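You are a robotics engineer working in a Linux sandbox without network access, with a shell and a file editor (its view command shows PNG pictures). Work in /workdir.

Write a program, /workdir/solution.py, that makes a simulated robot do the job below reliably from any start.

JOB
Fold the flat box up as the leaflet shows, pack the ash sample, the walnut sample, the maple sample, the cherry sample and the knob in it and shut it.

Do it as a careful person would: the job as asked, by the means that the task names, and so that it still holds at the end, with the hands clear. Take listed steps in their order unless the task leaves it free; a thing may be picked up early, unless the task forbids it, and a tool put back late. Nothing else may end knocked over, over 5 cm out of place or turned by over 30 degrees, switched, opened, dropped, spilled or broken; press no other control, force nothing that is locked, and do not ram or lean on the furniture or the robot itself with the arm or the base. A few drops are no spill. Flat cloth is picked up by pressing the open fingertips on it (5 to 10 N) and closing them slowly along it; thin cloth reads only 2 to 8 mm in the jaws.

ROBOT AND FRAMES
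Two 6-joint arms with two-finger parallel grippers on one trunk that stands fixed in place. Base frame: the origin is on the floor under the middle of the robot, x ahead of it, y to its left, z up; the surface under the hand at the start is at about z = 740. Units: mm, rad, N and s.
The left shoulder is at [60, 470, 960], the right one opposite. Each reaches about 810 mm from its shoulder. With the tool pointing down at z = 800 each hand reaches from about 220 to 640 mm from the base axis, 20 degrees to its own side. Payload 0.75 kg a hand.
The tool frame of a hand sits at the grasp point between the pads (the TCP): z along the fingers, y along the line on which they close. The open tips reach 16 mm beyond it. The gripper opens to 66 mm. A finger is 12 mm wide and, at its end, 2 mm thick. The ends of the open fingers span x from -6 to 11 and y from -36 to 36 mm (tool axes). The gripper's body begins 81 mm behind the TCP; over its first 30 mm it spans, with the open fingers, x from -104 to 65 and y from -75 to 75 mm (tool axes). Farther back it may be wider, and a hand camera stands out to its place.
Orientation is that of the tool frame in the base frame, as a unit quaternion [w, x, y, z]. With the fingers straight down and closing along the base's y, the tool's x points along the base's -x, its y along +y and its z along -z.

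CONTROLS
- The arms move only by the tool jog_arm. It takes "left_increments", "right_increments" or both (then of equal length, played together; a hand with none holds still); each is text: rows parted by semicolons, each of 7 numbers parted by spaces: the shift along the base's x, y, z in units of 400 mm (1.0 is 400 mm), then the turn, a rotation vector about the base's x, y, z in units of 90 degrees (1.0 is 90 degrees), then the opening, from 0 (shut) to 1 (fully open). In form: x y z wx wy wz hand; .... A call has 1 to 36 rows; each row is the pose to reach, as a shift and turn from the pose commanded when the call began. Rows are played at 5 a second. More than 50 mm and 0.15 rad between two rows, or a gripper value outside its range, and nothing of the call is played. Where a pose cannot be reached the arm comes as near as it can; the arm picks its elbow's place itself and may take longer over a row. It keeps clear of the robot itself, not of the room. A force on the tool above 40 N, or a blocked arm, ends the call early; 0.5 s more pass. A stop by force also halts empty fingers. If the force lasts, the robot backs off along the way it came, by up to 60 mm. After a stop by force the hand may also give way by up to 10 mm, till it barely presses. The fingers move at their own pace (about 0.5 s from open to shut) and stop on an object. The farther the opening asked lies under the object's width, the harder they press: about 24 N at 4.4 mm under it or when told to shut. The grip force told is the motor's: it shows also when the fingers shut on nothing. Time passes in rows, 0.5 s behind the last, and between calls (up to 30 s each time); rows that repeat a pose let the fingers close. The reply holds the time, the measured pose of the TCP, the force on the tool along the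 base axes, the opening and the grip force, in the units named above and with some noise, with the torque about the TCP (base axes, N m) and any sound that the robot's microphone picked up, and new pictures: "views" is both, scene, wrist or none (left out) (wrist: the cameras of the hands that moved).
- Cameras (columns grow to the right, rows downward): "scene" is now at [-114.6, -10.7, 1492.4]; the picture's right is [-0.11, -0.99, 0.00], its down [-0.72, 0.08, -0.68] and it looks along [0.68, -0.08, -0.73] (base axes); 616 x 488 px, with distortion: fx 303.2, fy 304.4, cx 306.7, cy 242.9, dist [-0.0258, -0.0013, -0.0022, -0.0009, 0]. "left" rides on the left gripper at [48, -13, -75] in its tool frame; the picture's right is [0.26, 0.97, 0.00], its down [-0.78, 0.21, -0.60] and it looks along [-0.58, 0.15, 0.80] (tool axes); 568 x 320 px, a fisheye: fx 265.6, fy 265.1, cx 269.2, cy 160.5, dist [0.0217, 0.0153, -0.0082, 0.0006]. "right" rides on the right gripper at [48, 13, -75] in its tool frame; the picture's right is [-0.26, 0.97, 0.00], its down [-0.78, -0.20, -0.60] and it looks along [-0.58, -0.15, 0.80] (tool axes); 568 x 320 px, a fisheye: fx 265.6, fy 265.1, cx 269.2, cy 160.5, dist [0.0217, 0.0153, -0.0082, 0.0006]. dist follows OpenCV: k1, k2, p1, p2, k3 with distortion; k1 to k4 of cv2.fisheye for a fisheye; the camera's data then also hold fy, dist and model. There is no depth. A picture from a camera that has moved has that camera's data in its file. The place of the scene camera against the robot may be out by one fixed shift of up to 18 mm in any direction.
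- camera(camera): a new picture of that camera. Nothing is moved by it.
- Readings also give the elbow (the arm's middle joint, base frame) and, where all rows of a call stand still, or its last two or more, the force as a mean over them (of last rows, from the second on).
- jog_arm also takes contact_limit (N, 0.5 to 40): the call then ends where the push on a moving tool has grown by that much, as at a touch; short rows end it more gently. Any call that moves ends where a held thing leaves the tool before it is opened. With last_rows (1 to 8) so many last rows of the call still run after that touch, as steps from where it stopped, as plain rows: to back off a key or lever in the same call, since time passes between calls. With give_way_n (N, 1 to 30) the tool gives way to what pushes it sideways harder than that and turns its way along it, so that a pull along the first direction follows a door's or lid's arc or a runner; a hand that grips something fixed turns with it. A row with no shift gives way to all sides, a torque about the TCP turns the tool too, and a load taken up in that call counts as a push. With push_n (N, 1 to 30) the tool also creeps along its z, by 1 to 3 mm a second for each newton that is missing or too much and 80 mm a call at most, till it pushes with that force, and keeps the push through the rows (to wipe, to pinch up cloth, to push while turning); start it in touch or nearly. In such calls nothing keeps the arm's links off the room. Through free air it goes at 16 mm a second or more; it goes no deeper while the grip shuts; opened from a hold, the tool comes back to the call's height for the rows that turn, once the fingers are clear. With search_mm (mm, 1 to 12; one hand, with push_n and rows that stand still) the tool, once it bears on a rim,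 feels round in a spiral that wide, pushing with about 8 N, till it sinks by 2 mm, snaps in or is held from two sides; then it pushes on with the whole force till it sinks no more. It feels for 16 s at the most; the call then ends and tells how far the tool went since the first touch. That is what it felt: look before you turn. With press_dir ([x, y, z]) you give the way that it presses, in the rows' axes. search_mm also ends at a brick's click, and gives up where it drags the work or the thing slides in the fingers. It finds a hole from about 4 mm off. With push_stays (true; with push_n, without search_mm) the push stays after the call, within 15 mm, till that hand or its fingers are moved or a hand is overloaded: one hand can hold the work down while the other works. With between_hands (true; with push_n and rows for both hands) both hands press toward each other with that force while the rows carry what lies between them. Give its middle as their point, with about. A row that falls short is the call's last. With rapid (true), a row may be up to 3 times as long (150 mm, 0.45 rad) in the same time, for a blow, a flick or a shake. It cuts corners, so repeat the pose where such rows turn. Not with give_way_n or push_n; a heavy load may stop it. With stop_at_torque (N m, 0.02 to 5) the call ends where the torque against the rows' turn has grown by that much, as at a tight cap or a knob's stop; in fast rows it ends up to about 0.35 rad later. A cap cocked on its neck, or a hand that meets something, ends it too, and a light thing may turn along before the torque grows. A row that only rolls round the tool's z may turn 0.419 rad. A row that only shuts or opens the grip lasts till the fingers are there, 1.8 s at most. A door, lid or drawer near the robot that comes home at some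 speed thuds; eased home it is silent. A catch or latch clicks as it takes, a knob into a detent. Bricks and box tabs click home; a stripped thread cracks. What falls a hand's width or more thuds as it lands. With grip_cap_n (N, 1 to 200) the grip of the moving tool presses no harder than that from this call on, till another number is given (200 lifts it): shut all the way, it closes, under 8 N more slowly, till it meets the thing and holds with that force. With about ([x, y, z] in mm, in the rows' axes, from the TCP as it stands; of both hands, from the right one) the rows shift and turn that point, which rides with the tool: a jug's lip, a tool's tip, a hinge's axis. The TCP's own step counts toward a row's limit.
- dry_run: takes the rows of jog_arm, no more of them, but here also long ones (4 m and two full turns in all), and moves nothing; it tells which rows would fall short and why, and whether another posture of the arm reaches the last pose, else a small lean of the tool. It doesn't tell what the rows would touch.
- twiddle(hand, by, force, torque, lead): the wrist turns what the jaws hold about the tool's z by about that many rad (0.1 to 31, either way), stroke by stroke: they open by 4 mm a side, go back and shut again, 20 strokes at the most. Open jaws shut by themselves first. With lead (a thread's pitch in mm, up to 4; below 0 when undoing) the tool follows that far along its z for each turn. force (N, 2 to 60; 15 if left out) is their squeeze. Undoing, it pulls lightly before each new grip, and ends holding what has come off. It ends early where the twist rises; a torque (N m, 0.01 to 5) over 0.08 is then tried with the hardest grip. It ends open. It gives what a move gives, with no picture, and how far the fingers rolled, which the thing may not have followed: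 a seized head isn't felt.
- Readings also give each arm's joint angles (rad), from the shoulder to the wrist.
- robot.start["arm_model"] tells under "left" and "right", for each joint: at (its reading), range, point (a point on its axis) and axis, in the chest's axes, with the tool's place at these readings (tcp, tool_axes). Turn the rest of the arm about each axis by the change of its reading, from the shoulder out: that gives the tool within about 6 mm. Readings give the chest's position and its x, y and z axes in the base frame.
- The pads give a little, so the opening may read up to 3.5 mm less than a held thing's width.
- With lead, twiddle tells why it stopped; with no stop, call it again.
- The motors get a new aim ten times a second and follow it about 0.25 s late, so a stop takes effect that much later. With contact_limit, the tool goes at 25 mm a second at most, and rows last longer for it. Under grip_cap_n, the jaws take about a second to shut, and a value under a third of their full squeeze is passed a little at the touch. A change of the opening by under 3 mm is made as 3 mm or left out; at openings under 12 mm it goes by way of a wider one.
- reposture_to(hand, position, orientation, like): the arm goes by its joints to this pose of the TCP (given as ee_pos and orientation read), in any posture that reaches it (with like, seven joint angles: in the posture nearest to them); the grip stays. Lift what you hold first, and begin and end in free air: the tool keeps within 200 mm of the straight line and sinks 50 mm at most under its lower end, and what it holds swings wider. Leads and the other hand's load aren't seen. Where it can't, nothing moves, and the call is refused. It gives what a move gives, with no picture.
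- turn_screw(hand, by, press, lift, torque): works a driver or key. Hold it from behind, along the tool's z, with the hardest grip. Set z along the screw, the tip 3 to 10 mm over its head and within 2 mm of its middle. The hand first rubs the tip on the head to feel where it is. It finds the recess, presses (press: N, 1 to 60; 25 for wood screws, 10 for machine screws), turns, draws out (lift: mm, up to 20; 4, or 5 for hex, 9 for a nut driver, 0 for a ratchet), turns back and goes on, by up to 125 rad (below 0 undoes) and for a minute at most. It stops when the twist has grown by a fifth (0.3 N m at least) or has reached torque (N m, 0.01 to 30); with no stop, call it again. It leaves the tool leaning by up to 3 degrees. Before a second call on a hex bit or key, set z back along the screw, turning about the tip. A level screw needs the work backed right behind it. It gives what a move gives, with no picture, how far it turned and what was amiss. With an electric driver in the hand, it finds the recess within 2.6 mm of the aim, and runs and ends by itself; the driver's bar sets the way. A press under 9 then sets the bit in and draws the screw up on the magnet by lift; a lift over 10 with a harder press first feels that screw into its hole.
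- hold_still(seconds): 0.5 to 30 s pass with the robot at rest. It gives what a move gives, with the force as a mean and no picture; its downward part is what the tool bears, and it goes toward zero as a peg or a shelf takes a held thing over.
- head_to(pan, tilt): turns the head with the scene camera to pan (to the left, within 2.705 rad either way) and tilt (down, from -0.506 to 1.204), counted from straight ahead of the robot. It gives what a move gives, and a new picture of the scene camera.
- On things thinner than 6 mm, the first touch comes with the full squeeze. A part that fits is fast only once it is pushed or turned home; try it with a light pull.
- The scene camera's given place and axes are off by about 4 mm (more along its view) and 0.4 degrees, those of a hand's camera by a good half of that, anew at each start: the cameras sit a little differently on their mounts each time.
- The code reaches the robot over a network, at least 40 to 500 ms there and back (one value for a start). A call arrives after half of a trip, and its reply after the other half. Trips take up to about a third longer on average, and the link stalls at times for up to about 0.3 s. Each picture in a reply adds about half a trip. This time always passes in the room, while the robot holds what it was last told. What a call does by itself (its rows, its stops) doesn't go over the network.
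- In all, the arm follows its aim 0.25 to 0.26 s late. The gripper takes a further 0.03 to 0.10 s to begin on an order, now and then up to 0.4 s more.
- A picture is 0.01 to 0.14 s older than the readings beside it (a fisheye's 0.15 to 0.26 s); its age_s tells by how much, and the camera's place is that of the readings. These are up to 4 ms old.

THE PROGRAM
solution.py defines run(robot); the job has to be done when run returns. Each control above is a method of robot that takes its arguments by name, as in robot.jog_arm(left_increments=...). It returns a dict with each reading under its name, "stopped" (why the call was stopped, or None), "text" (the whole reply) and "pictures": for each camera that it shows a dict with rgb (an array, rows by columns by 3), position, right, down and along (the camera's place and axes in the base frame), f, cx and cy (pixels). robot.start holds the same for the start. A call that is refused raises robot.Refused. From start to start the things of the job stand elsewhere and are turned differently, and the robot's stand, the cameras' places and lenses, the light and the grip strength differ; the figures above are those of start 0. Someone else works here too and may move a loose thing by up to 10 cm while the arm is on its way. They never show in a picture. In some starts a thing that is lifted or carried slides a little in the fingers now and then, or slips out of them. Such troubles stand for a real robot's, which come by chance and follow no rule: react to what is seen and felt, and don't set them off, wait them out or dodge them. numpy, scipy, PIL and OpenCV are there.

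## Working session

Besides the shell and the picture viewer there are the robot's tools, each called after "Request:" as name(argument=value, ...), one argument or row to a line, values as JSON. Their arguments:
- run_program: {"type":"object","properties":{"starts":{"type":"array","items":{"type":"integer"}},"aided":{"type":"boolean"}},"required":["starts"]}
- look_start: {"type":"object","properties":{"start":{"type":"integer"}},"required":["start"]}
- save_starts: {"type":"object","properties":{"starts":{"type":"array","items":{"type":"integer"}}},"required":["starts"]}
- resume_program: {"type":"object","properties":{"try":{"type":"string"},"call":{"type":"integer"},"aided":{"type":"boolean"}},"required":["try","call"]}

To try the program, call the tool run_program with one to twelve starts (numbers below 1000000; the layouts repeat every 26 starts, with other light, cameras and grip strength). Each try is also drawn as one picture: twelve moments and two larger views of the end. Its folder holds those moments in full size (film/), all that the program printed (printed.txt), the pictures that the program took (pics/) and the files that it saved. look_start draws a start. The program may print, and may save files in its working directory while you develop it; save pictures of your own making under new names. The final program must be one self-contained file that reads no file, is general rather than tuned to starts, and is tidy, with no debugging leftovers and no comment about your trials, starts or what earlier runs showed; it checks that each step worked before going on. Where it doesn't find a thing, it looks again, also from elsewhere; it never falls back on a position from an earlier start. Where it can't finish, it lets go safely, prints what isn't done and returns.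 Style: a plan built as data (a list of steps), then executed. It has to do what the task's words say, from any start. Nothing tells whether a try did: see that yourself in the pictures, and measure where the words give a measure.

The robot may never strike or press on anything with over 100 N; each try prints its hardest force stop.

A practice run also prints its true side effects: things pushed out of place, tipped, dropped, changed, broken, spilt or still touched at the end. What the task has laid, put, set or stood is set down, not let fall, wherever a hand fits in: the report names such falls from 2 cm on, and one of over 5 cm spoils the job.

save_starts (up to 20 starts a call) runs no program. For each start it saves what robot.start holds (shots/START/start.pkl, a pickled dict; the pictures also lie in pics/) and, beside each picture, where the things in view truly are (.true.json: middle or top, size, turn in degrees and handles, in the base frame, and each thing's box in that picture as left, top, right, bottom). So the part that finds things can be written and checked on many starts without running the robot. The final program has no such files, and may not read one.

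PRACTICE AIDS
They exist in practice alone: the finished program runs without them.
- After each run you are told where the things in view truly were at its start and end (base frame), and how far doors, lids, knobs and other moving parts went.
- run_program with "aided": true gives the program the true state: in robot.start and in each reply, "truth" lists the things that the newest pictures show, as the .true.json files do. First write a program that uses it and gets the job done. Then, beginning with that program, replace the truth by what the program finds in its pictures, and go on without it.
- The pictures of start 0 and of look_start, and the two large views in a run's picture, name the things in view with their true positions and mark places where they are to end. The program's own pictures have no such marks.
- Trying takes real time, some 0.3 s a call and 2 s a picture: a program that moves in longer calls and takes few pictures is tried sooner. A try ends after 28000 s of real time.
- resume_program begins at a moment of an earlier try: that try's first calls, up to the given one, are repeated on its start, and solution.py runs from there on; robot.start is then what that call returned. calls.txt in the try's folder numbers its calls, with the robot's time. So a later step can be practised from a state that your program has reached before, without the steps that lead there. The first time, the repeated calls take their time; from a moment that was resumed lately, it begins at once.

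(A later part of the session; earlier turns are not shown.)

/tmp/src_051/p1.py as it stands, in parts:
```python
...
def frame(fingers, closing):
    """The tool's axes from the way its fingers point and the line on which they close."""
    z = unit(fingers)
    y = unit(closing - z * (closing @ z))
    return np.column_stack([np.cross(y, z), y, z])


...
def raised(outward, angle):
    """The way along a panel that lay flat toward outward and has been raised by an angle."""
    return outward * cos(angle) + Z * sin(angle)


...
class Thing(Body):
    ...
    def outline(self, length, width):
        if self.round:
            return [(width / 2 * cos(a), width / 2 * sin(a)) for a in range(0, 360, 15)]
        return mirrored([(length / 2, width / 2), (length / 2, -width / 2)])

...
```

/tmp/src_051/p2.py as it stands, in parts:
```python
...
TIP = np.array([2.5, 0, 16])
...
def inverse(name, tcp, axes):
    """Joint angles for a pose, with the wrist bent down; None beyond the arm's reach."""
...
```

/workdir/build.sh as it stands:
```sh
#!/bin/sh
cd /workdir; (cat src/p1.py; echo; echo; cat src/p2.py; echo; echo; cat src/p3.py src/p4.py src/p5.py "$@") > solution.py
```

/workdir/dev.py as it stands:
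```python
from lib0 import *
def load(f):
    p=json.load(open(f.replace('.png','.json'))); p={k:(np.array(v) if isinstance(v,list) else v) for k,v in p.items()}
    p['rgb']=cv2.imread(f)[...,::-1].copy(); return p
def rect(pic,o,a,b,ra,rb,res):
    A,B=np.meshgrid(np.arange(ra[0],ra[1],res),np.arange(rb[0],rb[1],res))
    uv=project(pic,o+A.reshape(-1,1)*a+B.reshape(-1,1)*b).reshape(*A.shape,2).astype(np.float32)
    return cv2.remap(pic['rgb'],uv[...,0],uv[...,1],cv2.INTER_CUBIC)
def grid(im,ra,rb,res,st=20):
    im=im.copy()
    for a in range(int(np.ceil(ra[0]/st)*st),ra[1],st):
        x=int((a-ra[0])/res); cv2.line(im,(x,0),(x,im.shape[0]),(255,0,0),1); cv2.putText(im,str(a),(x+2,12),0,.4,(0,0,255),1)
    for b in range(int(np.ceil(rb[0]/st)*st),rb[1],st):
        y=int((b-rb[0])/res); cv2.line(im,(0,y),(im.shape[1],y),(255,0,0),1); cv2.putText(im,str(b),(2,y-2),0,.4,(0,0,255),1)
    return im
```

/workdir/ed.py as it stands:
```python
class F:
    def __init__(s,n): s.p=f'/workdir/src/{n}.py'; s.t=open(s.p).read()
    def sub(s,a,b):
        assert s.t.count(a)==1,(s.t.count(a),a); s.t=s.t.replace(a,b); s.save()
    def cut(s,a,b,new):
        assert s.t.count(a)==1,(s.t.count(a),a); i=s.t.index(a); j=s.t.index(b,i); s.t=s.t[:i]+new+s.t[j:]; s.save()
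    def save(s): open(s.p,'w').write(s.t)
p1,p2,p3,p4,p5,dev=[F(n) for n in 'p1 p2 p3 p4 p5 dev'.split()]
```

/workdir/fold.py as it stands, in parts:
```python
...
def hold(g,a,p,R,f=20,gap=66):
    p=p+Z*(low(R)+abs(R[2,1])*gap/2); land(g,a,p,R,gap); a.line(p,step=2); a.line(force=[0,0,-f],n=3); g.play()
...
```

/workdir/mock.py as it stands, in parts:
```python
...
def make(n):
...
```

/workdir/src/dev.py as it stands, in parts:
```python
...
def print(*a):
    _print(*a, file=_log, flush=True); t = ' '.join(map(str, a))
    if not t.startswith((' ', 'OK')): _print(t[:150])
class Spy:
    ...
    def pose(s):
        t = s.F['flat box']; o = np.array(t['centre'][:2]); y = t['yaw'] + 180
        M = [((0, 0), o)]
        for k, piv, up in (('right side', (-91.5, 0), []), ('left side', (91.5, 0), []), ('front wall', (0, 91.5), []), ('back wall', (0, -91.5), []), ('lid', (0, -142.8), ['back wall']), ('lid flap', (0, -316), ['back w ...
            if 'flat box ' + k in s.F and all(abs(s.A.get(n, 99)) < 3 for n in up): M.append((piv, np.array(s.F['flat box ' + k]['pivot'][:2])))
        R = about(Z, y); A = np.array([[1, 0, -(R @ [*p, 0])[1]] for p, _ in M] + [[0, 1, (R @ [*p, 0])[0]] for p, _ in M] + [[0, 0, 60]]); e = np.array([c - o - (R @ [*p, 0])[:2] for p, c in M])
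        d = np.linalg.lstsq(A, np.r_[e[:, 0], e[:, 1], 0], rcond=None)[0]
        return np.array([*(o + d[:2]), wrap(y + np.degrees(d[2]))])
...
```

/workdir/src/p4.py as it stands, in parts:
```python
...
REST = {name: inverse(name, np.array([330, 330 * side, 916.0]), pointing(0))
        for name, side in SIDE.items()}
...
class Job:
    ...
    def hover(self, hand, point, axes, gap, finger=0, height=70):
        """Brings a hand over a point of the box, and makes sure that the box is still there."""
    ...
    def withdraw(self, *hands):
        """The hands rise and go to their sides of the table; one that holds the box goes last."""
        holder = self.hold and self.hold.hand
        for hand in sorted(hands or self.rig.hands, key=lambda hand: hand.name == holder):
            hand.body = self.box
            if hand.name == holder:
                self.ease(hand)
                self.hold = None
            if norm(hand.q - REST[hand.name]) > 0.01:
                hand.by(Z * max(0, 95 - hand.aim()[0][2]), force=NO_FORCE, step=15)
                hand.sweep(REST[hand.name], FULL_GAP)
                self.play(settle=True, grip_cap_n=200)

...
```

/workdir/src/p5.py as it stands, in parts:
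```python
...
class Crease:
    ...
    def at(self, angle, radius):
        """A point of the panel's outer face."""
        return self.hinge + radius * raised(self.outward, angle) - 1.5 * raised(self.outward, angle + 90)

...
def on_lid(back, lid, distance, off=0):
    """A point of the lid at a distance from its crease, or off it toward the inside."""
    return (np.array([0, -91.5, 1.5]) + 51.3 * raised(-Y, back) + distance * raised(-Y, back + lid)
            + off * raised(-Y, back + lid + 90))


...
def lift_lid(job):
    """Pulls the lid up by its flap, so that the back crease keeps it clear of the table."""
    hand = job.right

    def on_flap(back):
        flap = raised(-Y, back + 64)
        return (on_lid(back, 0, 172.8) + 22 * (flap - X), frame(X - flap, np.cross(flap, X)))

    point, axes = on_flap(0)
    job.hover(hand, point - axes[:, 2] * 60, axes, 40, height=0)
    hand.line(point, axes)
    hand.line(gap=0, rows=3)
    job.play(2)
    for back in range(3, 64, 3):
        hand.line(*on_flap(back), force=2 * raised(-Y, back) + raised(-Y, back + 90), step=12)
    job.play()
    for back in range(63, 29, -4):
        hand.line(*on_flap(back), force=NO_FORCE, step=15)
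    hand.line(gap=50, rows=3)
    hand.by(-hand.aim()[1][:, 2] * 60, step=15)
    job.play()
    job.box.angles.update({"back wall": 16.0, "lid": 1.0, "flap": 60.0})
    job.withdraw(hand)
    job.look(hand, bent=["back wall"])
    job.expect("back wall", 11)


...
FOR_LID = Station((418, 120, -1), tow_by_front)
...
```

```bash
cd /workdir && cat src/p2.py && cat mock.py
```

```text
# ---------------------------------------------------------------- the arms

SIDE = {"left": 1, "right": -1}
LOWEST = np.array([-3.054, -1.815, 0.035, -3.054, -1.832, -3.054])
HIGHEST = np.array([3.054, 1.221, 3.106, 3.054, 2.199, 3.054])
UPPER_ARM, FOREARM, HAND = np.array([59.5, 0, 300]), 300.0, 199.8
TIP = np.array([2.5, 0, 16])
STIFFNESS = np.array([65, 265, 227, 15, 72, 10])        # of the joints, N m / rad
LAG = np.array([5.5, 11, 7.5, 3, 2, 4.5]) / 1000        # behind a command, from friction
SAG = np.array([0, -17, -9, 0, -3, 0]) / 1000           # command that offsets the arm's weight
FULL_GAP = 66

# How far off the readings may be: joint offsets, a shift and a turn in the base frame, and the
# shift and turn of the hand's camera on its mount.
ARM_DOUBT = np.repeat([0.02, 0.04, 8, 0.012, 2.5, 0.004], 3)


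def shoulder(name):
    return np.array([60, 470 * SIDE[name], 960.0])


def forward(name, q):
    """The TCP and the tool's axes at joint angles q."""
    s = -SIDE[name]
    axes = spin(Z * s * q[0]) @ spin(Y * q[1])
    elbow = shoulder(name) + axes @ UPPER_ARM
    axes = axes @ spin(Y * q[2])
    wrist = elbow + axes[:, 2] * FOREARM
    axes = axes @ spin(Z * s * q[3]) @ spin(Y * q[4]) @ spin(Z * s * q[5])
    return wrist + axes[:, 2] * HAND, axes


def inverse(name, tcp, axes):
    """Joint angles for a pose, with the wrist bent down; None beyond the arm's reach."""
    s = -SIDE[name]
    w = tcp - HAND * axes[:, 2] - shoulder(name)
    upper, offset = norm(UPPER_ARM), np.arctan2(UPPER_ARM[0], UPPER_ARM[2])
    c = (w @ w - upper ** 2 - FOREARM ** 2) / (2 * upper * FOREARM)
    if abs(c) > 1:
        return None
    waist, bend = np.arctan2(w[1], w[0]), np.arccos(c)
    lift = (np.arctan2(norm(w[:2]), w[2]) - offset
            - np.arctan2(FOREARM * np.sin(bend), upper + FOREARM * c))
    m = (spin(Z * waist) @ spin(Y * (lift + bend + offset))).T @ axes
    return np.array([s * waist, lift, bend + offset, s * np.arctan2(m[1, 2], m[0, 2]),
                     np.arccos(np.clip(m[2, 2], -1, 1)), s * np.arctan2(m[2, 1], -m[2, 0])])


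def true_pose(name, q, errors):
    tcp, axes = forward(name, q + errors[:6])
    return tcp + errors[6:9], spin(errors[9:12]) @ axes


def jacobian(place, q):
    return np.array([place(q + step) - place(q) for step in np.eye(6) * 1e-4]).T * 1e4


def block(*spans):
    """Points on the faces of a block."""
    ticks = [np.linspace(lo, hi, int(np.ceil((hi - lo) / 12)) + 1) for lo, hi in spans]
    points = np.array(np.meshgrid(*ticks)).reshape(3, -1).T
    return points[np.any([np.isin(points[:, i], spans[i]) for i in range(3)], axis=0)]


GRIPPER = np.vstack([block((-25, 25), (-75, 75), (-119, -72)),
                     block((25, 65), (-30, 30), (-105, -72)),
                     block((-104, -25), (-28, 28), (-150, -100)),
                     block((-35, 35), (-35, 35), (-200, -119))])
FINGER = np.array([(x, y, 16 - d) for d in (0, 4, 9, 16, 24, 34, 46, 60, 74, 88)
                   for x in np.linspace(-2.5 - min(d, 50) * 0.49, 7.5 + min(d, 60) * 0.22, 3)
                   for y in (0, 2 + min(d, 50) * 0.49)])

Row = namedtuple("Row", "tcp axes gap q")


class Hand:
    """Queues rows for one arm. Its targets are true places of the fingertips: between them
    (finger 0), or at the inner face of one finger (1 or -1, along the tool's y). Places,
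    orientations and forces are given in the axes of the body that the hand works on."""

    def __init__(self, name, reply, body):
        self.name, self.body, self.errors = name, body, np.zeros(18)
        self.rows, self.sag, self.lag = [], SAG.copy(), np.zeros(6)
        self.read(reply)
        self.q, self.gap, self.force = self.measured, self.width, NO_FORCE
        self.command = forward(name, self.q)

    def read(self, reply):
        q = np.delete(np.array(reply[f"{self.name}_joint angles"]), 2)
        miss = reply[f"{self.name}_ee_pos"] - forward(self.name, q)[0]
        self.measured = q + np.linalg.pinv(jacobian(lambda a: forward(self.name, a)[0], q)) @ miss
        self.width = reply[f"{self.name}_finger_gap"]

    def pose(self, q, finger=0, gap=0):
        tcp, axes = true_pose(self.name, q, self.errors)
        return self.body.local(tcp + axes @ (TIP + Y * finger * gap / 2)), self.body.axes.T @ axes

    def aim(self, finger=0):
        return self.pose(self.q, finger, self.gap)

    def now(self, finger=0):
        return self.pose(self.measured, finger, self.width)[0]

    def push(self):
        """The force that the fingertips exert, judged by how far they trail their aim."""
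        moves = jacobian(lambda q: self.pose(q)[0], self.q)
        compliance = moves @ (moves / STIFFNESS).T / 1000
        return self.force + np.linalg.solve(compliance, self.aim()[0] - self.now())

    def solve(self, point, axes, finger=0, gap=0):
        point, axes = self.body.at(*point), self.body.axes @ axes
        tcp = point - axes @ (TIP + Y * finger * gap / 2) - self.errors[6:9]
        q = inverse(self.name, tcp, spin(-self.errors[9:12]) @ axes)
        if q is None or ((q - self.errors[:6] - LOWEST) * (HIGHEST - q + self.errors[:6]) < 0).any():
            raise Setback(f"the {self.name} hand cannot reach {point.round()}")
        return q - self.errors[:6]

    def reaches(self, point, axes):
        """Whether the arm takes this pose with room to spare."""
        try:
            q = self.solve(point, axes)
        except Setback:
            return False
        return q[1] < 1.15 and q[2] > 0.5 and 0.25 < q[4] < 2.1 and np.abs(q[[3, 5]]).max() < 2.9

    def outline(self, q, gap):
        """Points on the gripper, and points along the middle of the arm's links."""
        tcp, axes = true_pose(self.name, q, self.errors)
        finger = FINGER + Y * gap / 2
        root = shoulder(self.name)
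        elbow = root + spin(-Z * SIDE[self.name] * q[0]) @ spin(Y * q[1]) @ UPPER_ARM
        links = np.vstack([np.linspace(tcp - HAND * axes[:, 2], elbow, 16),
                           np.linspace(elbow, root, 10)])
        return tcp + np.vstack([finger, finger * [1, -1, 1], GRIPPER]) @ axes.T, links

    def queue(self, q, gap, force, finger=0):
        """One row, commanded so far beyond q that the soft joints exert the force there."""
        self.lag = np.clip(self.lag + (q - self.q) / 0.002, -1, 1)
        self.q, self.gap, self.force = q, gap, force
        command = q + self.sag + LAG * self.lag
        if force.any():
            command += force @ jacobian(lambda a: self.pose(a, finger, gap)[0], q) / STIFFNESS / 1000
        self.rows.append(Row(*forward(self.name, command), gap, q))

    def line(self, point=None, axes=None, gap=None, force=None, finger=0, step=8, rows=1):
        """Straight to a pose, gap and force; what is left out stays as it is."""
        (point0, axes0), gap0, force0 = self.aim(finger), self.gap, self.force
        shift = np.zeros(3) if point is None else point - point0
        twist = np.zeros(3) if axes is None else turn(axes, axes0)
        gap, force = gap0 if gap is None else gap, force0 if force is None else force
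        rows = int(np.ceil(max(rows, norm(shift) / step, norm(twist) * 100 / min(step, 12))))
        for t in np.arange(1, rows + 1) / rows:
            opening = gap0 + (gap - gap0) * t
            q = self.solve(point0 + shift * t, spin(twist * t) @ axes0, finger, opening)
            self.queue(q, opening, force0 + (force - force0) * t, finger)

    def by(self, shift, **how):
        self.line(self.aim()[0] + shift, **how)

    def swing(self, point, axes, gap=None, finger=0):
        """By the joints to a pose."""
        gap = self.gap if gap is None else gap
        self.sweep(self.solve(point, axes, finger, gap), gap)

    def sweep(self, q, gap):
        start = self.q
        poses = [forward(self.name, a) for a in np.linspace(start, q, 11)]
        rows = max(max(norm(a[0] - b[0]) / 4, norm(turn(a[1], b[1])) / 0.0125)
                   for a, b in zip(poses, poses[1:]))
        for a in np.linspace(start, q, int(max(rows, np.abs(q - start).max() / 0.2)) + 2)[1:]:
            self.queue(a, gap, NO_FORCE)


class Rig:
    """Plays the queued rows of both hands and keeps track of what has been commanded."""

    def __init__(self, robot, body):
        self.robot = robot
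        self.hands = [Hand(name, robot.start, body) for name in SIDE]
        self.calls = self.clicks = 0

    def take(self, reply):
        self.calls += 1
        for hand in self.hands:
            hand.read(reply)
        self.clicks += sum(line.count("click") for line in reply["text"].splitlines()
                           if line.startswith("heard"))

    def room(self, rows):
        """The distance between the two arms."""
        (a, links_a), (b, links_b) = [hand.outline(row.q, row.gap)
                                      for hand, row in zip(self.hands, rows)]
        a, links_a = cKDTree(a), cKDTree(links_a)
        return min(a.query(b)[0].min(), a.query(links_b)[0].min() - 40,
                   links_a.query(b)[0].min() - 40, links_a.query(links_b)[0].min() - 80)

    def play(self, hold=1, settle=False, loaded=False, **options):
        """With settle, the hands end in free air, and learn how far they rest off their aim.
        Card may leave the fingers on the way; a thing that they are loaded with may not."""
        moving = [hand for hand in self.hands if hand.rows]
        queues = [hand.rows or [Row(*hand.command, hand.gap, hand.q)] for hand in self.hands]
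        count = max(len(queue) for queue in queues) + hold
        todo = [[queue[min(k, len(queue) - 1)] for queue in queues] for k in range(count)]
        for hand in moving:
            hand.rows = []
        if min(self.room(rows) for rows in todo[::-3]) < 2:
            raise Setback("the arms would meet")
        named = moving
        while todo:
            todo = self.divided(todo)
            part, todo = todo[:36], todo[36:]
            reply = self.send(part, named, options)
            if reply["stopped"]:
                self.yielded()
                if loaded or "held thing" not in reply["stopped"]:
                    raise Setback(reply["stopped"])
                row = int(re.search(r"row (\d+)", reply["stopped"] + " row 1").group(1))
                done = min(row, len(part)) - 1
                todo, named = [part[done]] + part[done:] + todo, self.hands
        for hand in moving:
            if norm(hand.aim()[0] - hand.now()) > 45:
                raise Setback(f"the {hand.name} hand did not get where it was sent")
            if settle:
                hand.sag += (hand.q - hand.measured) * [0.8, 0.8, 0.8, 0.4, 0.6, 0.4]

    def divided(self, todo):
        """The same path in rows that are short enough for the robot."""
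        short, before = [], [hand.command for hand in self.hands]
        for rows in todo:
            steps = [(a[0], a[1], b.tcp - a[0], turn(b.axes, a[1]), b) for a, b in zip(before, rows)]
            n = int(max(max(norm(step[2]) / 48, norm(step[3]) / 0.145) for step in steps)) + 1
            short += [[row._replace(tcp=tcp + shift * k / n, axes=spin(twist * k / n) @ axes)
                       for tcp, axes, shift, twist, row in steps] for k in range(1, n + 1)]
            before = rows
        return short

    def send(self, part, named, options):
        increments = {}
        for hand, rows in zip(self.hands, zip(*part)):
            if hand in named:
                tcp, axes = hand.command
                table = [[*(row.tcp - tcp) / 400, *turn(row.axes, axes) / (np.pi / 2),
                          np.clip(row.gap / FULL_GAP, 0, 1)] for row in rows]
                increments[f"{hand.name}_increments"] = "; ".join(
                    " ".join(f"{value:.5f}" for value in line) for line in table)
        reply = self.robot.jog_arm(**increments, **options)
        for hand, row in zip(self.hands, part[-1]):
            hand.command = row[:2]
        self.take(reply)
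        return reply

    def yielded(self):
        """A stop leaves both arms commanded to where they were, and those in the air sink a little."""
        for hand in self.hands:
            sunk = np.minimum(hand.sag + LAG, 0) * [0, 1, 1, 0, 0, 0] * (hand.force[2] > -8)
            hand.command = forward(hand.name, hand.measured + sunk)

    def home(self):
        """Both arms by their joints to poses clear of the table, which fixes their commands anew."""
        for hand in self.hands:
            tcp, axes = np.array([330, 330 * SIDE[hand.name], 1050.0]), pointing(0)
            q = inverse(hand.name, tcp, axes)
            self.take(self.robot.reposture_to(
                hand=hand.name, position=tcp.tolist(), like=np.insert(q, 2, 0).tolist(),
                orientation=np.roll(Rotation.from_matrix(axes).as_quat(), 1).tolist()))
            hand.rows, hand.sag, hand.force = [], SAG.copy(), NO_FORCE
            hand.command, hand.q = (tcp, axes), q - SAG


import solution as S, pickle, json, glob, sys, numpy as np
from solution import *
np.set_printoptions(precision=1,suppress=True,linewidth=200)
class Refused(Exception): pass
class Bot:
    Refused=Refused
    def __init__(s,n): s.start=pickle.load(open(f'shots/{n}/start.pkl','rb')); s.T={t['name']:t for t in json.load(open(glob.glob(f'shots/{n}/pics/*scene.true.json')[0]))['things']}
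def inside(body,P):
    d=np.full(len(P),1e9); who=None
    for name,(axes,shift) in body.places().items():
        pr=body.prisms[name]; e=(((P-shift)@axes)@pr.normals.T-pr.offsets).max(1)
        if e.min()<d.min(): who=name
        d=np.minimum(d,e)
    return d.min(),who
LOG={}
def note(k,v,info=''):
    if v<LOG.get(k,(1e9,))[0]: LOG[k]=(round(float(v),2),info)
osweep=Hand.sweep
def sweep(self,q,gap):
    n=len(self.rows); osweep(self,q,gap)
    for r in self.rows[n:]:
        P=self.outline(r.q,r.gap)[0]; note('swing-box',*inside(JOB.box,P)); note('swing-z',P[:,2].min()-740)
        for t in JOB.things.values():
            if t.seen: note('swing-thing',*inside(t,P))
Hand.sweep=sweep
def play(self,hold=1,settle=False,loaded=False,**o):
    qs=[h.rows or [Row(*h.command,h.gap,h.q)] for h in self.hands]; n=max(map(len,qs)); self.calls+=1; self.time=getattr(self,'time',0)+(n+hold)*.2+.8
    for k in {*range(0,n,3),n-1}:
        rows=[q[min(k,len(q)-1)] for q in qs]; note('room',self.room(rows))
        for h,r in zip(self.hands,rows):
            if h.rows:
                P=h.outline(r.q,r.gap)[0]; P=P[P[:,1]<170]; note('-x',-P[:,0].max() if len(P) else 0); note('elbow',r.q[2]); note('wrist',r.q[4]); note('-lift',-r.q[1])
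    for h in self.hands: h.rows=[]; h.measured=h.q; h.width=max(h.gap,10)
Rig.play=play
Job.look=lambda s,*a,**k:None
S.holds=lambda h,t:True
Job.expect=lambda *a:None
def sight(job,hand,point,axes,gap): hand.swing(point+Z*70+axes[:,0]*25,axes,gap); job.play()
S.sight=sight
S.find_things=lambda job:job.withdraw()
def make(n):
    global JOB
    b=Bot(n); JOB=job=Job(b); t=b.T['flat box']; job.box.pose[:]=*t['centre'][:2],wrap(t['yaw']+180)
    for k,th in job.things.items():
        if k in b.T: th.pose[:]=*b.T[k]['centre'][:2],b.T[k]['yaw']+90
        else: th.pose[:]=*SLOTS[-1],; print('missing',k)
        th.seen=True
    for h in job.rig.hands: h.q=h.measured=REST[h.name]
    job.rig.clicks=0
    return job
def show(tag): print(tag,' '.join(f'{k}={v[0]}{"("+str(v[1])+")" if v[1]!="" else ""}' for k,v in LOG.items())); LOG.clear()
if __name__=='__main__':
  if sys.argv[1]=='start':
    om,op=S.move,S.pull
    def move(job,th,axes,*a): print(f'   {th.name[:5]} {th.pose[:2].round()} t{np.degrees(np.arccos(-axes[2,2])):.0f}',end=''); om(job,th,axes,*a)
    def pull(job,h,th,p): print(f'   PULL{h.name[0]} {th.name[:5]} {th.pose.round()}',end=''); op(job,h,th,p)
    S.move,S.pull=move,pull
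    for n in range(26):
        job=make(n)
        try:
            for h in job.rig.hands:
                c=0
                for _,q in zip(range(10),viewpoints(h,np.random.default_rng(0))): h.q=q; c+=1
                h.q=REST[h.name]
                if c<10: print('few viewpoints',c)
            set_aside(job); print(); show(n); job.prepare(PLAN[2].station,None); show('   drag')
        except Setback as e: print(n,'SETBACK',e)
  else:
    off=np.array([float(v) for v in sys.argv[2:5]]); job=make(21); set_aside(job); LOG.clear()
    for st in PLAN[2:]:
        try:
            if st.action is lock_tabs: job.rig.clicks=2
            job.prepare(Station(tuple(st.station.pose+off),st.station.mover),st.hold); st.action(job,**st.details)
        except Setback as e: print('SETBACK',e); job.hold=None; [setattr(h,'rows',[]) for h in job.rig.hands]
        show(f'{st.title[:22]:22} {job.rig.time:.0f}')
```

```bash
cd /workdir && cat src/p1.py && cat mk.py lg.sh src/dev.py
```

```text
"""Fold a flat mailer box, pack four wood samples and a knob in it, and shut it.

The program finds the blank, calibrates both arms against its outline, clears a place to work,
and then runs PLAN. Card springs back, so every crease that has to stand is bent well past its
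angle. Each step looks first, checks its result, and is tried again after a setback.

Lengths are in mm, forces in N, joint angles in rad and all other angles in degrees. The box has
its own axes: u across it, away from the robot, and v from the lid toward the front wall.
"""
import re
from collections import namedtuple

import cv2
import numpy as np
from scipy.spatial import cKDTree
from scipy.spatial.transform import Rotation

X, Y, Z = np.eye(3)
NO_FORCE = np.zeros(3)
TABLE = 740.0


class Setback(Exception):
    """A step did not go as planned."""


# ---------------------------------------------------------------- geometry

def sin(angle):
    return np.sin(np.radians(angle))


def cos(angle):
    return np.cos(np.radians(angle))


def heading(v):
    return np.degrees(np.arctan2(v[1], v[0]))


def wrap(angle, period=360):
    return (angle + period / 2) % period - period / 2


def norm(v):
    return np.linalg.norm(v, axis=-1)


def unit(v):
    return v / np.maximum(norm(v), 1e-9)[..., None]


def spin(vector):
    """The matrix of a rotation vector in rad."""
    return cv2.Rodrigues(np.array(vector, float))[0]


def about(axis, angle):
    return spin(axis * np.radians(angle))


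def turn(end, start):
    """The rotation vector that takes one orientation to another."""
    return Rotation.from_matrix(end @ start.T).as_rotvec()


def frame(fingers, closing):
    """The tool's axes from the way its fingers point and the line on which they close."""
    z = unit(fingers)
    y = unit(closing - z * (closing @ z))
    return np.column_stack([np.cross(y, z), y, z])


def pointing(azimuth, tilt=0, roll=0):
    """A tool whose fingers point toward an azimuth, tilted from straight down."""
    return about(Z, azimuth) @ about(Y, 180 - tilt) @ about(Z, roll)


def leaning(closing, side, tilt, toe=0, roll=1):
    """A tool that leans to one side; toe turns its tips toward the closing direction."""
    z = -Z * cos(tilt) - side * sin(tilt)
    return frame(z * cos(toe) + closing * sin(toe), roll * (closing * cos(toe) - z * sin(toe)))


def raised(outward, angle):
    """The way along a panel that lay flat toward outward and has been raised by an angle."""
    return outward * cos(angle) + Z * sin(angle)


# ---------------------------------------------------------------- the things

def mirrored(half):
    return half + [(-u, v) for u, v in half[::-1]]


def box_layout():
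    """Each panel of the blank: its parent, a point on its crease, its outward way, its outline."""
    panels = {
        "base": (None, None, None, mirrored([(91.5, 91.5), (91.5, -91.5)])),
        "front wall": ("base", (0, 91.5), (0, 1), mirrored([(90, 142.5), (90, 91.5)])),
        "wall top": ("front wall", (0, 142.5), (0, 1), mirrored([(89, 150), (89, 142.5)])),
        "inner wall": ("wall top", (0, 150), (0, 1), mirrored([(86.1, 198.5), (88.5, 150)])),
        "back wall": ("base", (0, -91.5), (0, -1), mirrored([(90, -91.5), (90, -142.8)])),
        "lid": ("back wall", (0, -142.8), (0, -1), mirrored([(87, -142.8), (87, -316)])),
        "flap": ("lid", (0, -316), (0, -1), mirrored([(81.5, -316), (70, -357.8)]))}
    side = [(91.5, 88.3), (142.5, 88.3), (142.5, -88.3), (91.5, -88.3)]
    ear = [(95.5, 88.3), (95.5, 147.8), (130.4, 147.8), (140.5, 127.5), (140.5, 88.3)]
    wing = [(87, -147.2), (104.4, -157.3), (116.6, -172.1), (129.3, -196.2), (129.3, -292.2),
            (87, -314.5)]
    tab = [(33, 198.5), (33, 201.5), (67, 201.5), (67, 198.5)]
    for name, s in (("near", -1), ("far", 1)):
        panels[f"{name} side"] = ("base", (91.5 * s, 0), (s, 0), np.multiply(side, (s, 1)))
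        panels[f"{name} wing"] = ("lid", (87 * s, 0), (s, 0), np.multiply(wing, (s, 1)))
        panels[f"{name} tab"] = ("inner wall", (0, 198.5), (0, 1), np.multiply(tab, (s, 1)))
        for end, t in (("front", 1), ("back", -1)):
            panels[f"{name} {end} ear"] = (f"{name} side", (0, 88.3 * t), (0, t),
                                           np.multiply(ear, (s, t)))
    return panels


PANELS = box_layout()


class Prism:
    """A convex outline with a thickness, with points along its rims and over its top."""

    def __init__(self, outline, thickness, spacing):
        corners = np.array(outline, float)
        sides = np.roll(corners, -1, axis=0) - corners
        normals = unit(sides[:, ::-1] * [1, -1])
        normals *= np.sign(((corners - corners.mean(0)) * normals).sum(1))[:, None]
        half = thickness / 2
        self.normals = np.vstack([np.c_[normals, np.zeros(len(corners))], Z, -Z])
        self.offsets = np.r_[(corners * normals).sum(1), half, half]
        rim = [(*(corner + side * (k + 0.5) / n), z, *unit(side), 0)
               for corner, side in zip(corners, sides)
               for n in [max(1, int(norm(side) / spacing))] for k in range(n) for z in (half, -half)]
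        self.rim, self.along = np.hsplit(np.array(rim), 2)
        axes = [np.arange(lo + spacing / 2, hi, spacing * 2) for lo, hi in
                zip(corners.min(0), corners.max(0))]
        grid = np.array([(u, v, half) for u in axes[0] for v in axes[1]]).reshape(-1, 3)
        self.top = grid[(grid @ self.normals[:-2].T < self.offsets[:-2]).all(1)]

    def hit(self, origin, rays):
        """Which rays, in the prism's own axes, pass through it."""
        slope = rays @ self.normals.T + 1e-12
        depth = (self.offsets - self.normals @ origin) / slope
        entry = np.where(slope < 0, depth, 0).max(1)
        return np.maximum(entry, 0) < np.where(slope > 0, depth, np.inf).min(1)


class Body:
    """Prisms that lie on the table at a pose: x, y and yaw."""
    warmth = 0.11

    def __init__(self, name, prisms=None):
        self.name, self.prisms = name, prisms
        self.pose, self.floor = np.zeros(3), TABLE

    @property
    def axes(self):
        return about(Z, self.pose[2])

    def at(self, u, v, height=0):
        return np.array([*self.pose[:2], self.floor]) + self.axes @ [u, v, height]

    def local(self, point):
        return (point - self.at(0, 0)) @ self.axes

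    def hit(self, origin, rays, names=None):
        hit = np.zeros(len(rays), bool)
        for name, (axes, shift) in self.places().items():
            if names is None or name in names:
                hit |= self.prisms[name].hit((origin - shift) @ axes, rays @ axes)
        return hit

    def rims(self):
        """Points along all rims, and the way each rim runs there."""
        placed = [(self.prisms[name], *place) for name, place in self.places().items()]
        return (np.vstack([shift + prism.rim @ axes.T for prism, axes, shift in placed]),
                np.vstack([prism.along @ axes.T for prism, axes, shift in placed]))

    def surface(self):
        return np.vstack([shift + self.prisms[name].top @ axes.T
                          for name, (axes, shift) in self.places().items()])


class Box(Body):
    def __init__(self):
        super().__init__("box", {name: Prism(panel[3], 3, 6) for name, panel in PANELS.items()})
        self.angles = dict.fromkeys(PANELS, 0.0)

    def places(self):
        places = {"base": (self.axes, self.at(0, 0, 1.5))}
        for name, (parent, crease, outward, _) in PANELS.items():
            if parent:
                axes, shift = places[parent]
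                fold = about(np.array([outward[1], -outward[0], 0.0]), self.angles[name])
                crease = np.array([*crease, 0.0])
                places[name] = (axes @ fold, shift + axes @ (crease - fold @ crease))
        return places


class Thing(Body):
    """A sample or the knob, in tiers of length, width, bottom and top. Its u axis is its long
    way; the fingers close across that."""
    warmth = 0.05

    def __init__(self, name, tiers):
        self.tiers, self.seen, self.packed = tiers, False, False
        length, self.width, _, self.height = tiers[-1]
        self.round = length == self.width
        super().__init__(name, {k: Prism(self.outline(*tier[:2]), tier[3] - tier[2], 3)
                                for k, tier in enumerate(tiers)})
        self.ring = Prism(self.outline(length + 22, self.width + 22), 0, 6).rim[::2] + Z * self.height / 2

    def outline(self, length, width):
        if self.round:
            return [(width / 2 * cos(a), width / 2 * sin(a)) for a in range(0, 360, 15)]
        return mirrored([(length / 2, width / 2), (length / 2, -width / 2)])

    def places(self):
        return {k: (self.axes, self.at(0, 0, (tier[2] + tier[3]) / 2)) for k, tier in enumerate(self.tiers)}
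import sys,glob,base64,subprocess,argparse,pickle
a=argparse.ArgumentParser(); a.add_argument('--last',type=int,default=99); a.add_argument('--steps',type=int,default=99); a.add_argument('--pics',default=''); a.add_argument('--attempts',type=int); a.add_argument('--resume',nargs=2,action='append',default=[]); a.add_argument('--extra',default=''); a=a.parse_args()
subprocess.run(['./build.sh','src/dev.py']+a.extra.split()); st={}
for run,k in a.resume:
    d=open(f'runs/{run}/state{k}.pkl','rb').read(); n=pickle.loads(d)[2]; t=[float(l.split()[1]) for l in open(f'runs/{run}/calls.txt') if l.split()[0]==str(n)][0]
    st[t]=base64.b64encode(d); print('resume',run,'call',n,'t',t)
open('solution.py','a').write(f'\nSTATES={st!r}\nLAST={a.last}\nSTEPS={a.steps}\nPICS=[{a.pics}]\nVERBOSE=False\n'+f'ATTEMPTS={a.attempts}\n')
#!/bin/sh
# lg.sh RUN FROM TO : log lines of steps FROM..TO, holder readings dropped
awk -v a=$2 -v b=$3 'BEGIN{k=-1} {L[n++]=$0} /^(OK|FAILED) /{k=$2; if(k>=a&&k<=b) for(i=0;i<n;i++) print L[i]; n=0} END{if(k<b) for(i=0;i<n;i++) print L[i]}' runs/$1/log.txt | sed -E 's/ +/ /g; s/\[ /[/g; s/ \]/]/g; s/([0-9])\.([] ])/\1\2/g' | cut -c1-${W:-130}


# ---- DEV
import pickle, base64, traceback, time as _time
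np.set_printoptions(precision=1, suppress=True, linewidth=220)
TN = {'right side':'near side','left side':'far side','right front ear':'near front ear','left front ear':'far front ear','right back ear':'near back ear','left back ear':'far back ear','right lid wing':'near wing','left lid wing':'far wing','lid flap':'flap'}
def _short(n): return ''.join(w[0] for w in n.split()) if ' ' in n else n
_print, _log = print, open('log.txt', 'w')
def print(*a):
    _print(*a, file=_log, flush=True); t = ' '.join(map(str, a))
    if not t.startswith((' ', 'OK')): _print(t[:150])
class Spy:
    def __init__(s, robot):
        s.r, s.Refused, s.start, s.n, s.t = robot, robot.Refused, robot.start, 0, robot.start.get('time', 0); s.A = {}; s.was = np.zeros(3); s.T = {}; s.told = {}; s.note(robot.start)
    def note(s, reply):
        s.t = reply.get('time', s.t); s.last = reply
        if any(t['name'] == 'flat box' for t in reply.get('truth', [])): s.F = {t['name']: t for t in reply['truth']}
        for t in reply.get('truth', []):
            s.T[t['name']] = t
            if 'now' in t and t['name'].startswith('flat box '): s.A[TN.get(t['name'][9:], t['name'][9:])] = t['now']
        if reply.get('stopped'): print('   STOP', s.n, reply['stopped'][:150])
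        for l in reply['text'].splitlines():
            if l.startswith('heard') or 'short' in l or 'reach' in l: print('   >>', s.n, l[:150])
    def __getattr__(s, name):
        def call(**kw):
            reply = getattr(s.r, name)(**kw); s.n += 1; s.note(reply); return reply
        return call
    def pose(s):
        t = s.F['flat box']; o = np.array(t['centre'][:2]); y = t['yaw'] + 180
        M = [((0, 0), o)]
        for k, piv, up in (('right side', (-91.5, 0), []), ('left side', (91.5, 0), []), ('front wall', (0, 91.5), []), ('back wall', (0, -91.5), []), ('lid', (0, -142.8), ['back wall']), ('lid flap', (0, -316), ['back wall', 'lid'])):
            if 'flat box ' + k in s.F and all(abs(s.A.get(n, 99)) < 3 for n in up): M.append((piv, np.array(s.F['flat box ' + k]['pivot'][:2])))
        R = about(Z, y); A = np.array([[1, 0, -(R @ [*p, 0])[1]] for p, _ in M] + [[0, 1, (R @ [*p, 0])[0]] for p, _ in M] + [[0, 0, 60]]); e = np.array([c - o - (R @ [*p, 0])[:2] for p, c in M])
        d = np.linalg.lstsq(A, np.r_[e[:, 0], e[:, 1], 0], rcond=None)[0]
        return np.array([*(o + d[:2]), wrap(y + np.degrees(d[2]))])
    def changes(s, who=''):
        told = s.told.setdefault(who, {}); c = {k: v for k, v in s.A.items() if abs(v - told.get(k, 0)) > 1.5}; told.update(c)
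        return ' '.join(f'{_short(k)}={v:.0f}' for k, v in c.items())
_look, _adjust, _sight, _put, _find, _lift, _bear = Job.look, adjust, sight, put, find_things, Crease.lift, Crease.bear_down
LASTFIT = [None]
def adjust(*a):
    LASTFIT[0] = r = _adjust(*a); return r
def _err(job):
    e = job.box.pose - job.robot.pose(); g = getattr(job, 'gauge', np.zeros(3))
    d = about(Z, g[2])[:2, :2] @ (job.box.pose[:2] - getattr(job, 'g0', job.box.pose)[:2]) - (job.box.pose[:2] - getattr(job, 'g0', job.box.pose)[:2])
    return e - g - [*d, 0]
def look(job, *hands, bent=()):
    spy = job.robot; before = job.box.pose.copy()
    try: _look(job, *hands, bent=bent)
    finally:
        if spy.T:
            off = ' '.join(f'{_short(k)} {v:.0f}/{spy.A[k]:.0f}' for k, v in job.box.angles.items() if k in spy.A and (k in bent or abs(v - spy.A[k]) > 5))
            if VERBOSE or bent or norm(_err(job)[:2]) > 2.5 or off: print(f'   look{spy.n} {"".join(h.name[0] for h in hands)} {job.box.pose} err{_err(job)} fit{LASTFIT[0][0]}/{LASTFIT[0][1]} {off}')
        elif bent: print(f'   look{spy.n} {job.box.pose} fit{LASTFIT[0][0]}/{LASTFIT[0][1]}', {_short(k): round(job.box.angles[k]) for k in bent})
Job.look = look
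def _terr(job, th):
    t = job.robot.T.get(th.name)
    if t: return np.array([*(th.pose[:2] - t['centre'][:2] - getattr(job, 'gauge', np.zeros(3))[:2]), 0 if th.round else wrap(th.pose[2] - t['yaw'] - 90, 180), t['centre'][2] - th.floor - th.height / 2, t['tilt']])
def sight(job, hand, *a):
    th = hand.body; b = _terr(job, th)
    try: _sight(job, hand, *a)
    finally:
        if VERBOSE or b is None or np.abs(_terr(job, th)).max() > 3.5: print(f'   sight{job.robot.n} {th.name} {th.pose} before{b} after{_terr(job, th)} fit{LASTFIT[0][0]}/{LASTFIT[0][1]}')
def put(job, th, *a):
    w = job.left.width
    try: _put(job, th, *a)
    finally:
        if VERBOSE or not job.robot.T or np.abs(_terr(job, th)).max() > 3.5: print(f'   put{job.robot.n} {th.name} w{w} err{_terr(job, th)}')
def lift(c, *a):
    try: _lift(c, *a)
    finally: print(f'   lift{c.job.robot.n} squeeze {c.squeeze} rest {c.rest:.0f} hinge {c.hinge} {c.job.robot.changes()}')
Crease.lift = lift
def bear(c, most):
    a = _bear(c, most); print(f'   bent{c.job.robot.n} {a:.0f} torque {c.torque:.0f} F{c.hand.force} {c.job.robot.changes()}'); return a
Crease.bear_down = bear
_play = Rig.play
def play(rig, *a, **k):
    moving = [h for h in rig.hands if h.rows]
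    try: _play(rig, *a, **k)
    finally:
        spy = rig.robot; c = spy.changes('trace'); b = ''
        if spy.T:
            b = spy.pose()
            if norm(b - spy.was) > 1.5: spy.was = b
            else: b = ''
        print(f'      {spy.n}', *[f'{h.name[0]}{h.now()} d{h.now() - h.aim()[0]} g{h.width:.0f}' for h in moving], c, b)
        if TRACE[0]:
            for cam in ('scene', 'left', 'right'):
                p = spy.camera(camera=cam)['pictures'][cam]['rgb']
Rig.play = play
TRACE = [False]
def run(robot):
    spy = Spy(robot); job = Job(spy); first = 0
    if STATES and spy.t > 1:
        first, state, calls = pickle.loads(base64.b64decode(STATES[min(STATES, key=lambda t: abs(t - spy.t))]))
        for o, d in zip([job.box, job.left, job.right, *job.things.values()], state['objects']): o.__dict__.update(d)
        job.scene_errors, job.gauge, job.g0, job.rig.clicks, job.rig.calls = state['misc']; spy.n = calls; job.whites = state.get('whites', job.whites)
        if first: job.station, job.hold = PLAN[first - 1].station, PLAN[first - 1].hold if state['held'] else None
    for number, step in list(enumerate(PLAN))[first:min(LAST + 1, first + STEPS)]:
        TRACE[0] = number in PICS; c0 = _time.process_time()
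        try: ok = carry_out(job, step._replace(attempts=ATTEMPTS) if ATTEMPTS and number != 1 else step)
        except Exception: print(' ' + traceback.format_exc()); print('CRASH', number, traceback.format_exc()[-300:]); return
        if number == 0 and spy.T:
            job.gauge, job.g0 = job.box.pose - spy.pose(), job.box.pose.copy(); print('   gauge', job.gauge, 'fit', LASTFIT[0][0].sum(), LASTFIT[0][1].sum())
        print(f'{"OK" if ok else "FAILED"} {number} {step.title} call {spy.n} t {spy.t} cpu {_time.process_time() - c0:.0f}', spy.changes())
        if not ok: break
        objs = [{k: v for k, v in o.__dict__.items() if k not in ('prisms', 'body')} for o in [job.box, job.left, job.right, *job.things.values()]]
        pickle.dump((number + 1, dict(objects=objs, whites=job.whites, held=job.hold is not None, misc=(job.scene_errors, getattr(job, 'gauge', np.zeros(3)), getattr(job, 'g0', np.zeros(3)), job.rig.clicks, job.rig.calls)), spy.n), open(f'state{number}.pkl', 'wb'))
```

```bash
cd /workdir && ./build.sh && cat > /tmp/t1.py <<'EOF'
import sys; sys.path.insert(0,'/workdir')
from mock import *
job=make(21); job.box.pose[:]=FOR_LID.pose; hand=job.right
def on_flap(back,a,sk):
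    flap = raised(-Y, back + a)
    return (on_lid(back, 0, 172.8) + 22 * (flap - X*sk), frame(X*sk - flap, np.cross(flap, X)))
np.set_printoptions(precision=2)
for a in (55,64,70,75,85):
  for sk in (1,1.4):
    p,ax=on_flap(0,a,sk)
    out=[]
    for pt,axes in ((p-ax[:,2]*60,ax),(p,ax),on_flap(30,a,sk),on_flap(63,a,sk)):
        P=job.box.at(*pt); A=job.box.axes@axes
        out.append(inverse('right',P-A@TIP,A))
    print(a,sk,*out[:2],out[3])
EOF
python3 /tmp/t1.py; python3 mock.py fold 0 0 0 | tail -12 | cut -c1-170
```

```text
55 1 [ 0.85  0.37  2.64 -2.76  0.83 -2.42] [ 0.78  0.56  2.45 -2.83  0.82 -2.41] [ 1.21  0.63  1.18 -0.89  1.49  1.17]
55 1.4 [ 1.06  0.51  2.63 -2.45  1.08 -2.43] [ 0.92  0.65  2.45 -2.58  1.04 -2.46] [ 1.26  0.58  1.35 -1.05  1.41  1.32]
64 1 [ 0.93  0.31  2.57 -2.45  0.66 -2.76] [ 0.84  0.51  2.4  -2.58  0.68 -2.7 ] [ 1.22  0.73  1.05 -0.94  1.62  1.04]
64 1.4 [ 1.11  0.45  2.57 -2.25  0.94 -2.72] [ 0.97  0.6   2.41 -2.4   0.92 -2.7 ] [ 1.27  0.66  1.25 -1.08  1.52  1.18]
70 1 [ 0.98  0.29  2.51 -2.19  0.61 -3.04] [ 0.88  0.5   2.35 -2.37  0.62 -2.93] [ 1.23  0.8   0.96 -0.98  1.7   0.95]
70 1.4 [ 1.15  0.42  2.52 -2.1   0.88 -2.93] [ 1.    0.59  2.37 -2.27  0.87 -2.89] [ 1.28  0.71  1.19 -1.1   1.58  1.09]
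75 1 [ 1.02  0.3   2.45 -1.96  0.59  2.99] [ 0.91  0.5   2.31 -2.17  0.59  3.13] [ 1.24  0.86  0.88 -1.02  1.77  0.88]
75 1.4 [ 1.17  0.42  2.47 -1.96  0.86 -3.11] [ 1.02  0.58  2.34 -2.15  0.84 -3.05] [ 1.28  0.76  1.14 -1.12  1.63  1.02]
85 1 [ 1.08  0.33  2.33 -1.57  0.65  2.55] [ 0.97  0.51  2.22 -1.79  0.61  2.69] [ 1.25  0.98  0.73 -1.11  1.88  0.71]
85 1.4 [ 1.21  0.43  2.37 -1.71  0.86  2.83] [ 1.06  0.59  2.26 -1.9   0.82  2.9 ] [ 1.29  0.84  1.05 -1.18  1.73  0.87]
SETBACK the right hand cannot reach [ 390. -201.  798.]
pack the ash sample    807 
SETBACK the right hand cannot reach [ 390. -201.  798.]
pack the walnut sample 807 
SETBACK the right hand cannot reach [ 390. -201.  798.]
pack the maple sample  807 
SETBACK the right hand cannot reach [ 390. -201.  798.]
pack the cherry sample 807 
SETBACK the right hand cannot reach [ 390. -201.  798.]
pack the knob          807 
SETBACK the right hand cannot reach [ 390. -201.  798.]
shut the lid           807 
```

```bash
cd /workdir && cat > /tmp/t1.py <<'EOF'
import sys; sys.path.insert(0,'/workdir')
from mock import *
job=make(21); job.box.pose[:]=FOR_LID.pose; hand=job.right
def on_flap(back,a,sk,roll):
    flap = raised(-Y, back + a)
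    return (on_lid(back, 0, 172.8) + 22 * (flap - X*sk), frame(X*sk - flap, roll*np.cross(flap, X)))
np.set_printoptions(precision=2)
for a in (64,):
 for roll in (1,-1):
  for sk in (0.7,1,1.4):
    p,ax=on_flap(0,a,sk,roll)
    out=[];z=[]
    for pt,axes in ((p-ax[:,2]*60,ax),(p,ax),on_flap(30,a,sk,roll),on_flap(63,a,sk,roll)):
        P=job.box.at(*pt); A=job.box.axes@axes
        q=inverse('right',P-A@TIP,A); out.append(q); O=hand.outline(q,40)[0]; z.append((O[120:,2].min()-740).round())
    print(a,roll,sk,*out[1:],z)
print(REST['right'])
EOF
python3 /tmp/t1.py
```

```text
64 1 0.7 [ 0.72  0.45  2.35 -2.83  0.41 -2.59] [ 0.98  0.3   1.9  -0.79  0.8   1.5 ] [ 1.17  0.85  0.76 -0.82  1.79  0.9 ] [np.float64(85.0), np.float64(41.0), np.float64(170.0), np.float64(221.0)]
64 1 1 [ 0.84  0.51  2.4  -2.58  0.68 -2.7 ] [ 1.06  0.29  2.01 -1.1   0.81  1.83] [ 1.22  0.73  1.05 -0.94  1.62  1.04] [np.float64(62.0), np.float64(24.0), np.float64(151.0), np.float64(211.0)]
64 1 1.4 [ 0.97  0.6   2.41 -2.4   0.92 -2.7 ] [ 1.14  0.32  2.09 -1.35  0.89  2.13] [ 1.27  0.66  1.25 -1.08  1.52  1.18] [np.float64(40.0), np.float64(8.0), np.float64(134.0), np.float64(200.0)]
64 -1 0.7 [ 0.74  0.46  2.35 -2.82  0.42  0.55] [ 0.99  0.29  1.92 -0.8   0.8  -1.62] [ 1.18  0.83  0.8  -0.82  1.78 -2.22] [np.float64(83.0), np.float64(39.0), np.float64(167.0), np.float64(219.0)]
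64 -1 1 [ 0.86  0.53  2.4  -2.57  0.69  0.45] [ 1.07  0.3   2.02 -1.11  0.81 -1.29] [ 1.23  0.72  1.08 -0.94  1.62 -2.08] [np.float64(53.0), np.float64(15.0), np.float64(140.0), np.float64(207.0)]
64 -1 1.4 [ 0.98  0.62  2.4  -2.39  0.93  0.44] [ 1.14  0.33  2.1  -1.36  0.89 -0.99] [ 1.28  0.65  1.28 -1.08  1.51 -1.94] [np.float64(23.0), np.float64(-8.0), np.float64(114.0), np.float64(187.0)]
[ 0.48 -0.06  2.14 -0.    1.06  0.48]
```

```bash
cd /workdir && python3 - <<'EOF'
from ed import *
p5.sub("flap = raised(-Y, back + 64)","flap = raised(-Y, back + np.interp(back, [0, 30], [85, 64]))")
p5.sub("job.hover(hand, point - axes[:, 2] * 60, axes, 40, height=0)","job.hover(hand, point - axes[:, 2] * 60, axes, 56, height=0)")
EOF
./build.sh && python3 mock.py fold 0 0 0 | tail -10 | cut -c1-170; for o in "10 10 3" "-10 -10 -3" "10 -10 -3" "-10 10 3"; do python3 mock.py fold $o | grep -A1 SETBACK | cut -c1-100 | head -4; done; python3 mk.py --attempts 2 --pics 22
```

```text
fold the near wing     710 swing-box=31.09(far wing) swing-z=44.9 swing-thing=112.56(0) room=17.45 -x=-569.94 elbow=0.89 wrist=0.4 -lift=-1.12
fold the flap          770 swing-box=41.9(flap) swing-z=44.9 swing-thing=112.5(0) room=46.34 -x=-533.12 elbow=0.89 wrist=0.62 -lift=-1.12
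lift the lid           810 swing-box=22.33(near wing) swing-z=59.54 swing-thing=80.14(0) room=64.53 -x=-519.36 elbow=1.05 wrist=0.61 -lift=-0.99
raise the back wall    831 swing-box=53.81(flap) swing-z=59.86 swing-thing=518.95(0) room=24.62 -x=-490.82 elbow=1.37 wrist=0.71 -lift=-0.66
pack the ash sample    867 swing-box=35.85(near wing) swing-z=77.0 swing-thing=59.0(0) room=224.56 -x=-493.87 elbow=1.32 wrist=0.67 -lift=-0.79
pack the walnut sample 897 swing-box=51.35(near side) swing-z=77.0 swing-thing=55.0(1) room=224.56 -x=-538.21 elbow=0.89 wrist=0.81 -lift=-1.0
pack the maple sample  928 swing-box=53.14(far side) swing-z=77.0 swing-thing=55.0(1) room=235.34 -x=-572.99 elbow=0.78 wrist=0.83 -lift=-1.07
pack the cherry sample 958 swing-box=46.79(wall top) swing-z=77.0 swing-thing=59.0(0) room=304.55 -x=-535.81 elbow=1.29 wrist=0.54 -lift=-0.81
pack the knob          987 swing-box=48.65(wall top) swing-z=82.0 swing-thing=60.0(1) room=298.95 -x=-572.06 elbow=1.28 wrist=1.0 -lift=-0.8
shut the lid           1055 swing-box=-1.46(lid) swing-z=91.41 swing-thing=70.41(0) room=60.8 -x=-524.89 elbow=0.82 wrist=0.65 -lift=-1.08
SETBACK the right hand cannot reach [571. -80. 743.]
fold the far wing      595 swing-box=40.08(wall top) swing-z=45.21 swing-thing=94.05(0) room=38.75 -
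SETBACK the left hand cannot reach [555. 109. 838.]
fold the far front ear 404 swing-box=39.86(far back ear) swing-z=69.79 swing-thing=112.21(0) room=77
```

```bash
cd /workdir && python3 - <<'EOF'
from ed import *
p4.sub("""        holder = self.hold and self.hold.hand
        self.hold = None
        for hand in self.rig.hands:""","""        holder = self.hold and self.hold.hand
        self.station = self.hold = None
        for hand in self.rig.hands:""")
EOF
python3 mk.py --attempts 2 --pics 22; df -h /workdir | tail -1; rm -rf runs/05[3-6]*/pics
```

```text
/dev/vda        252G  1.9G   80G   3% /
```

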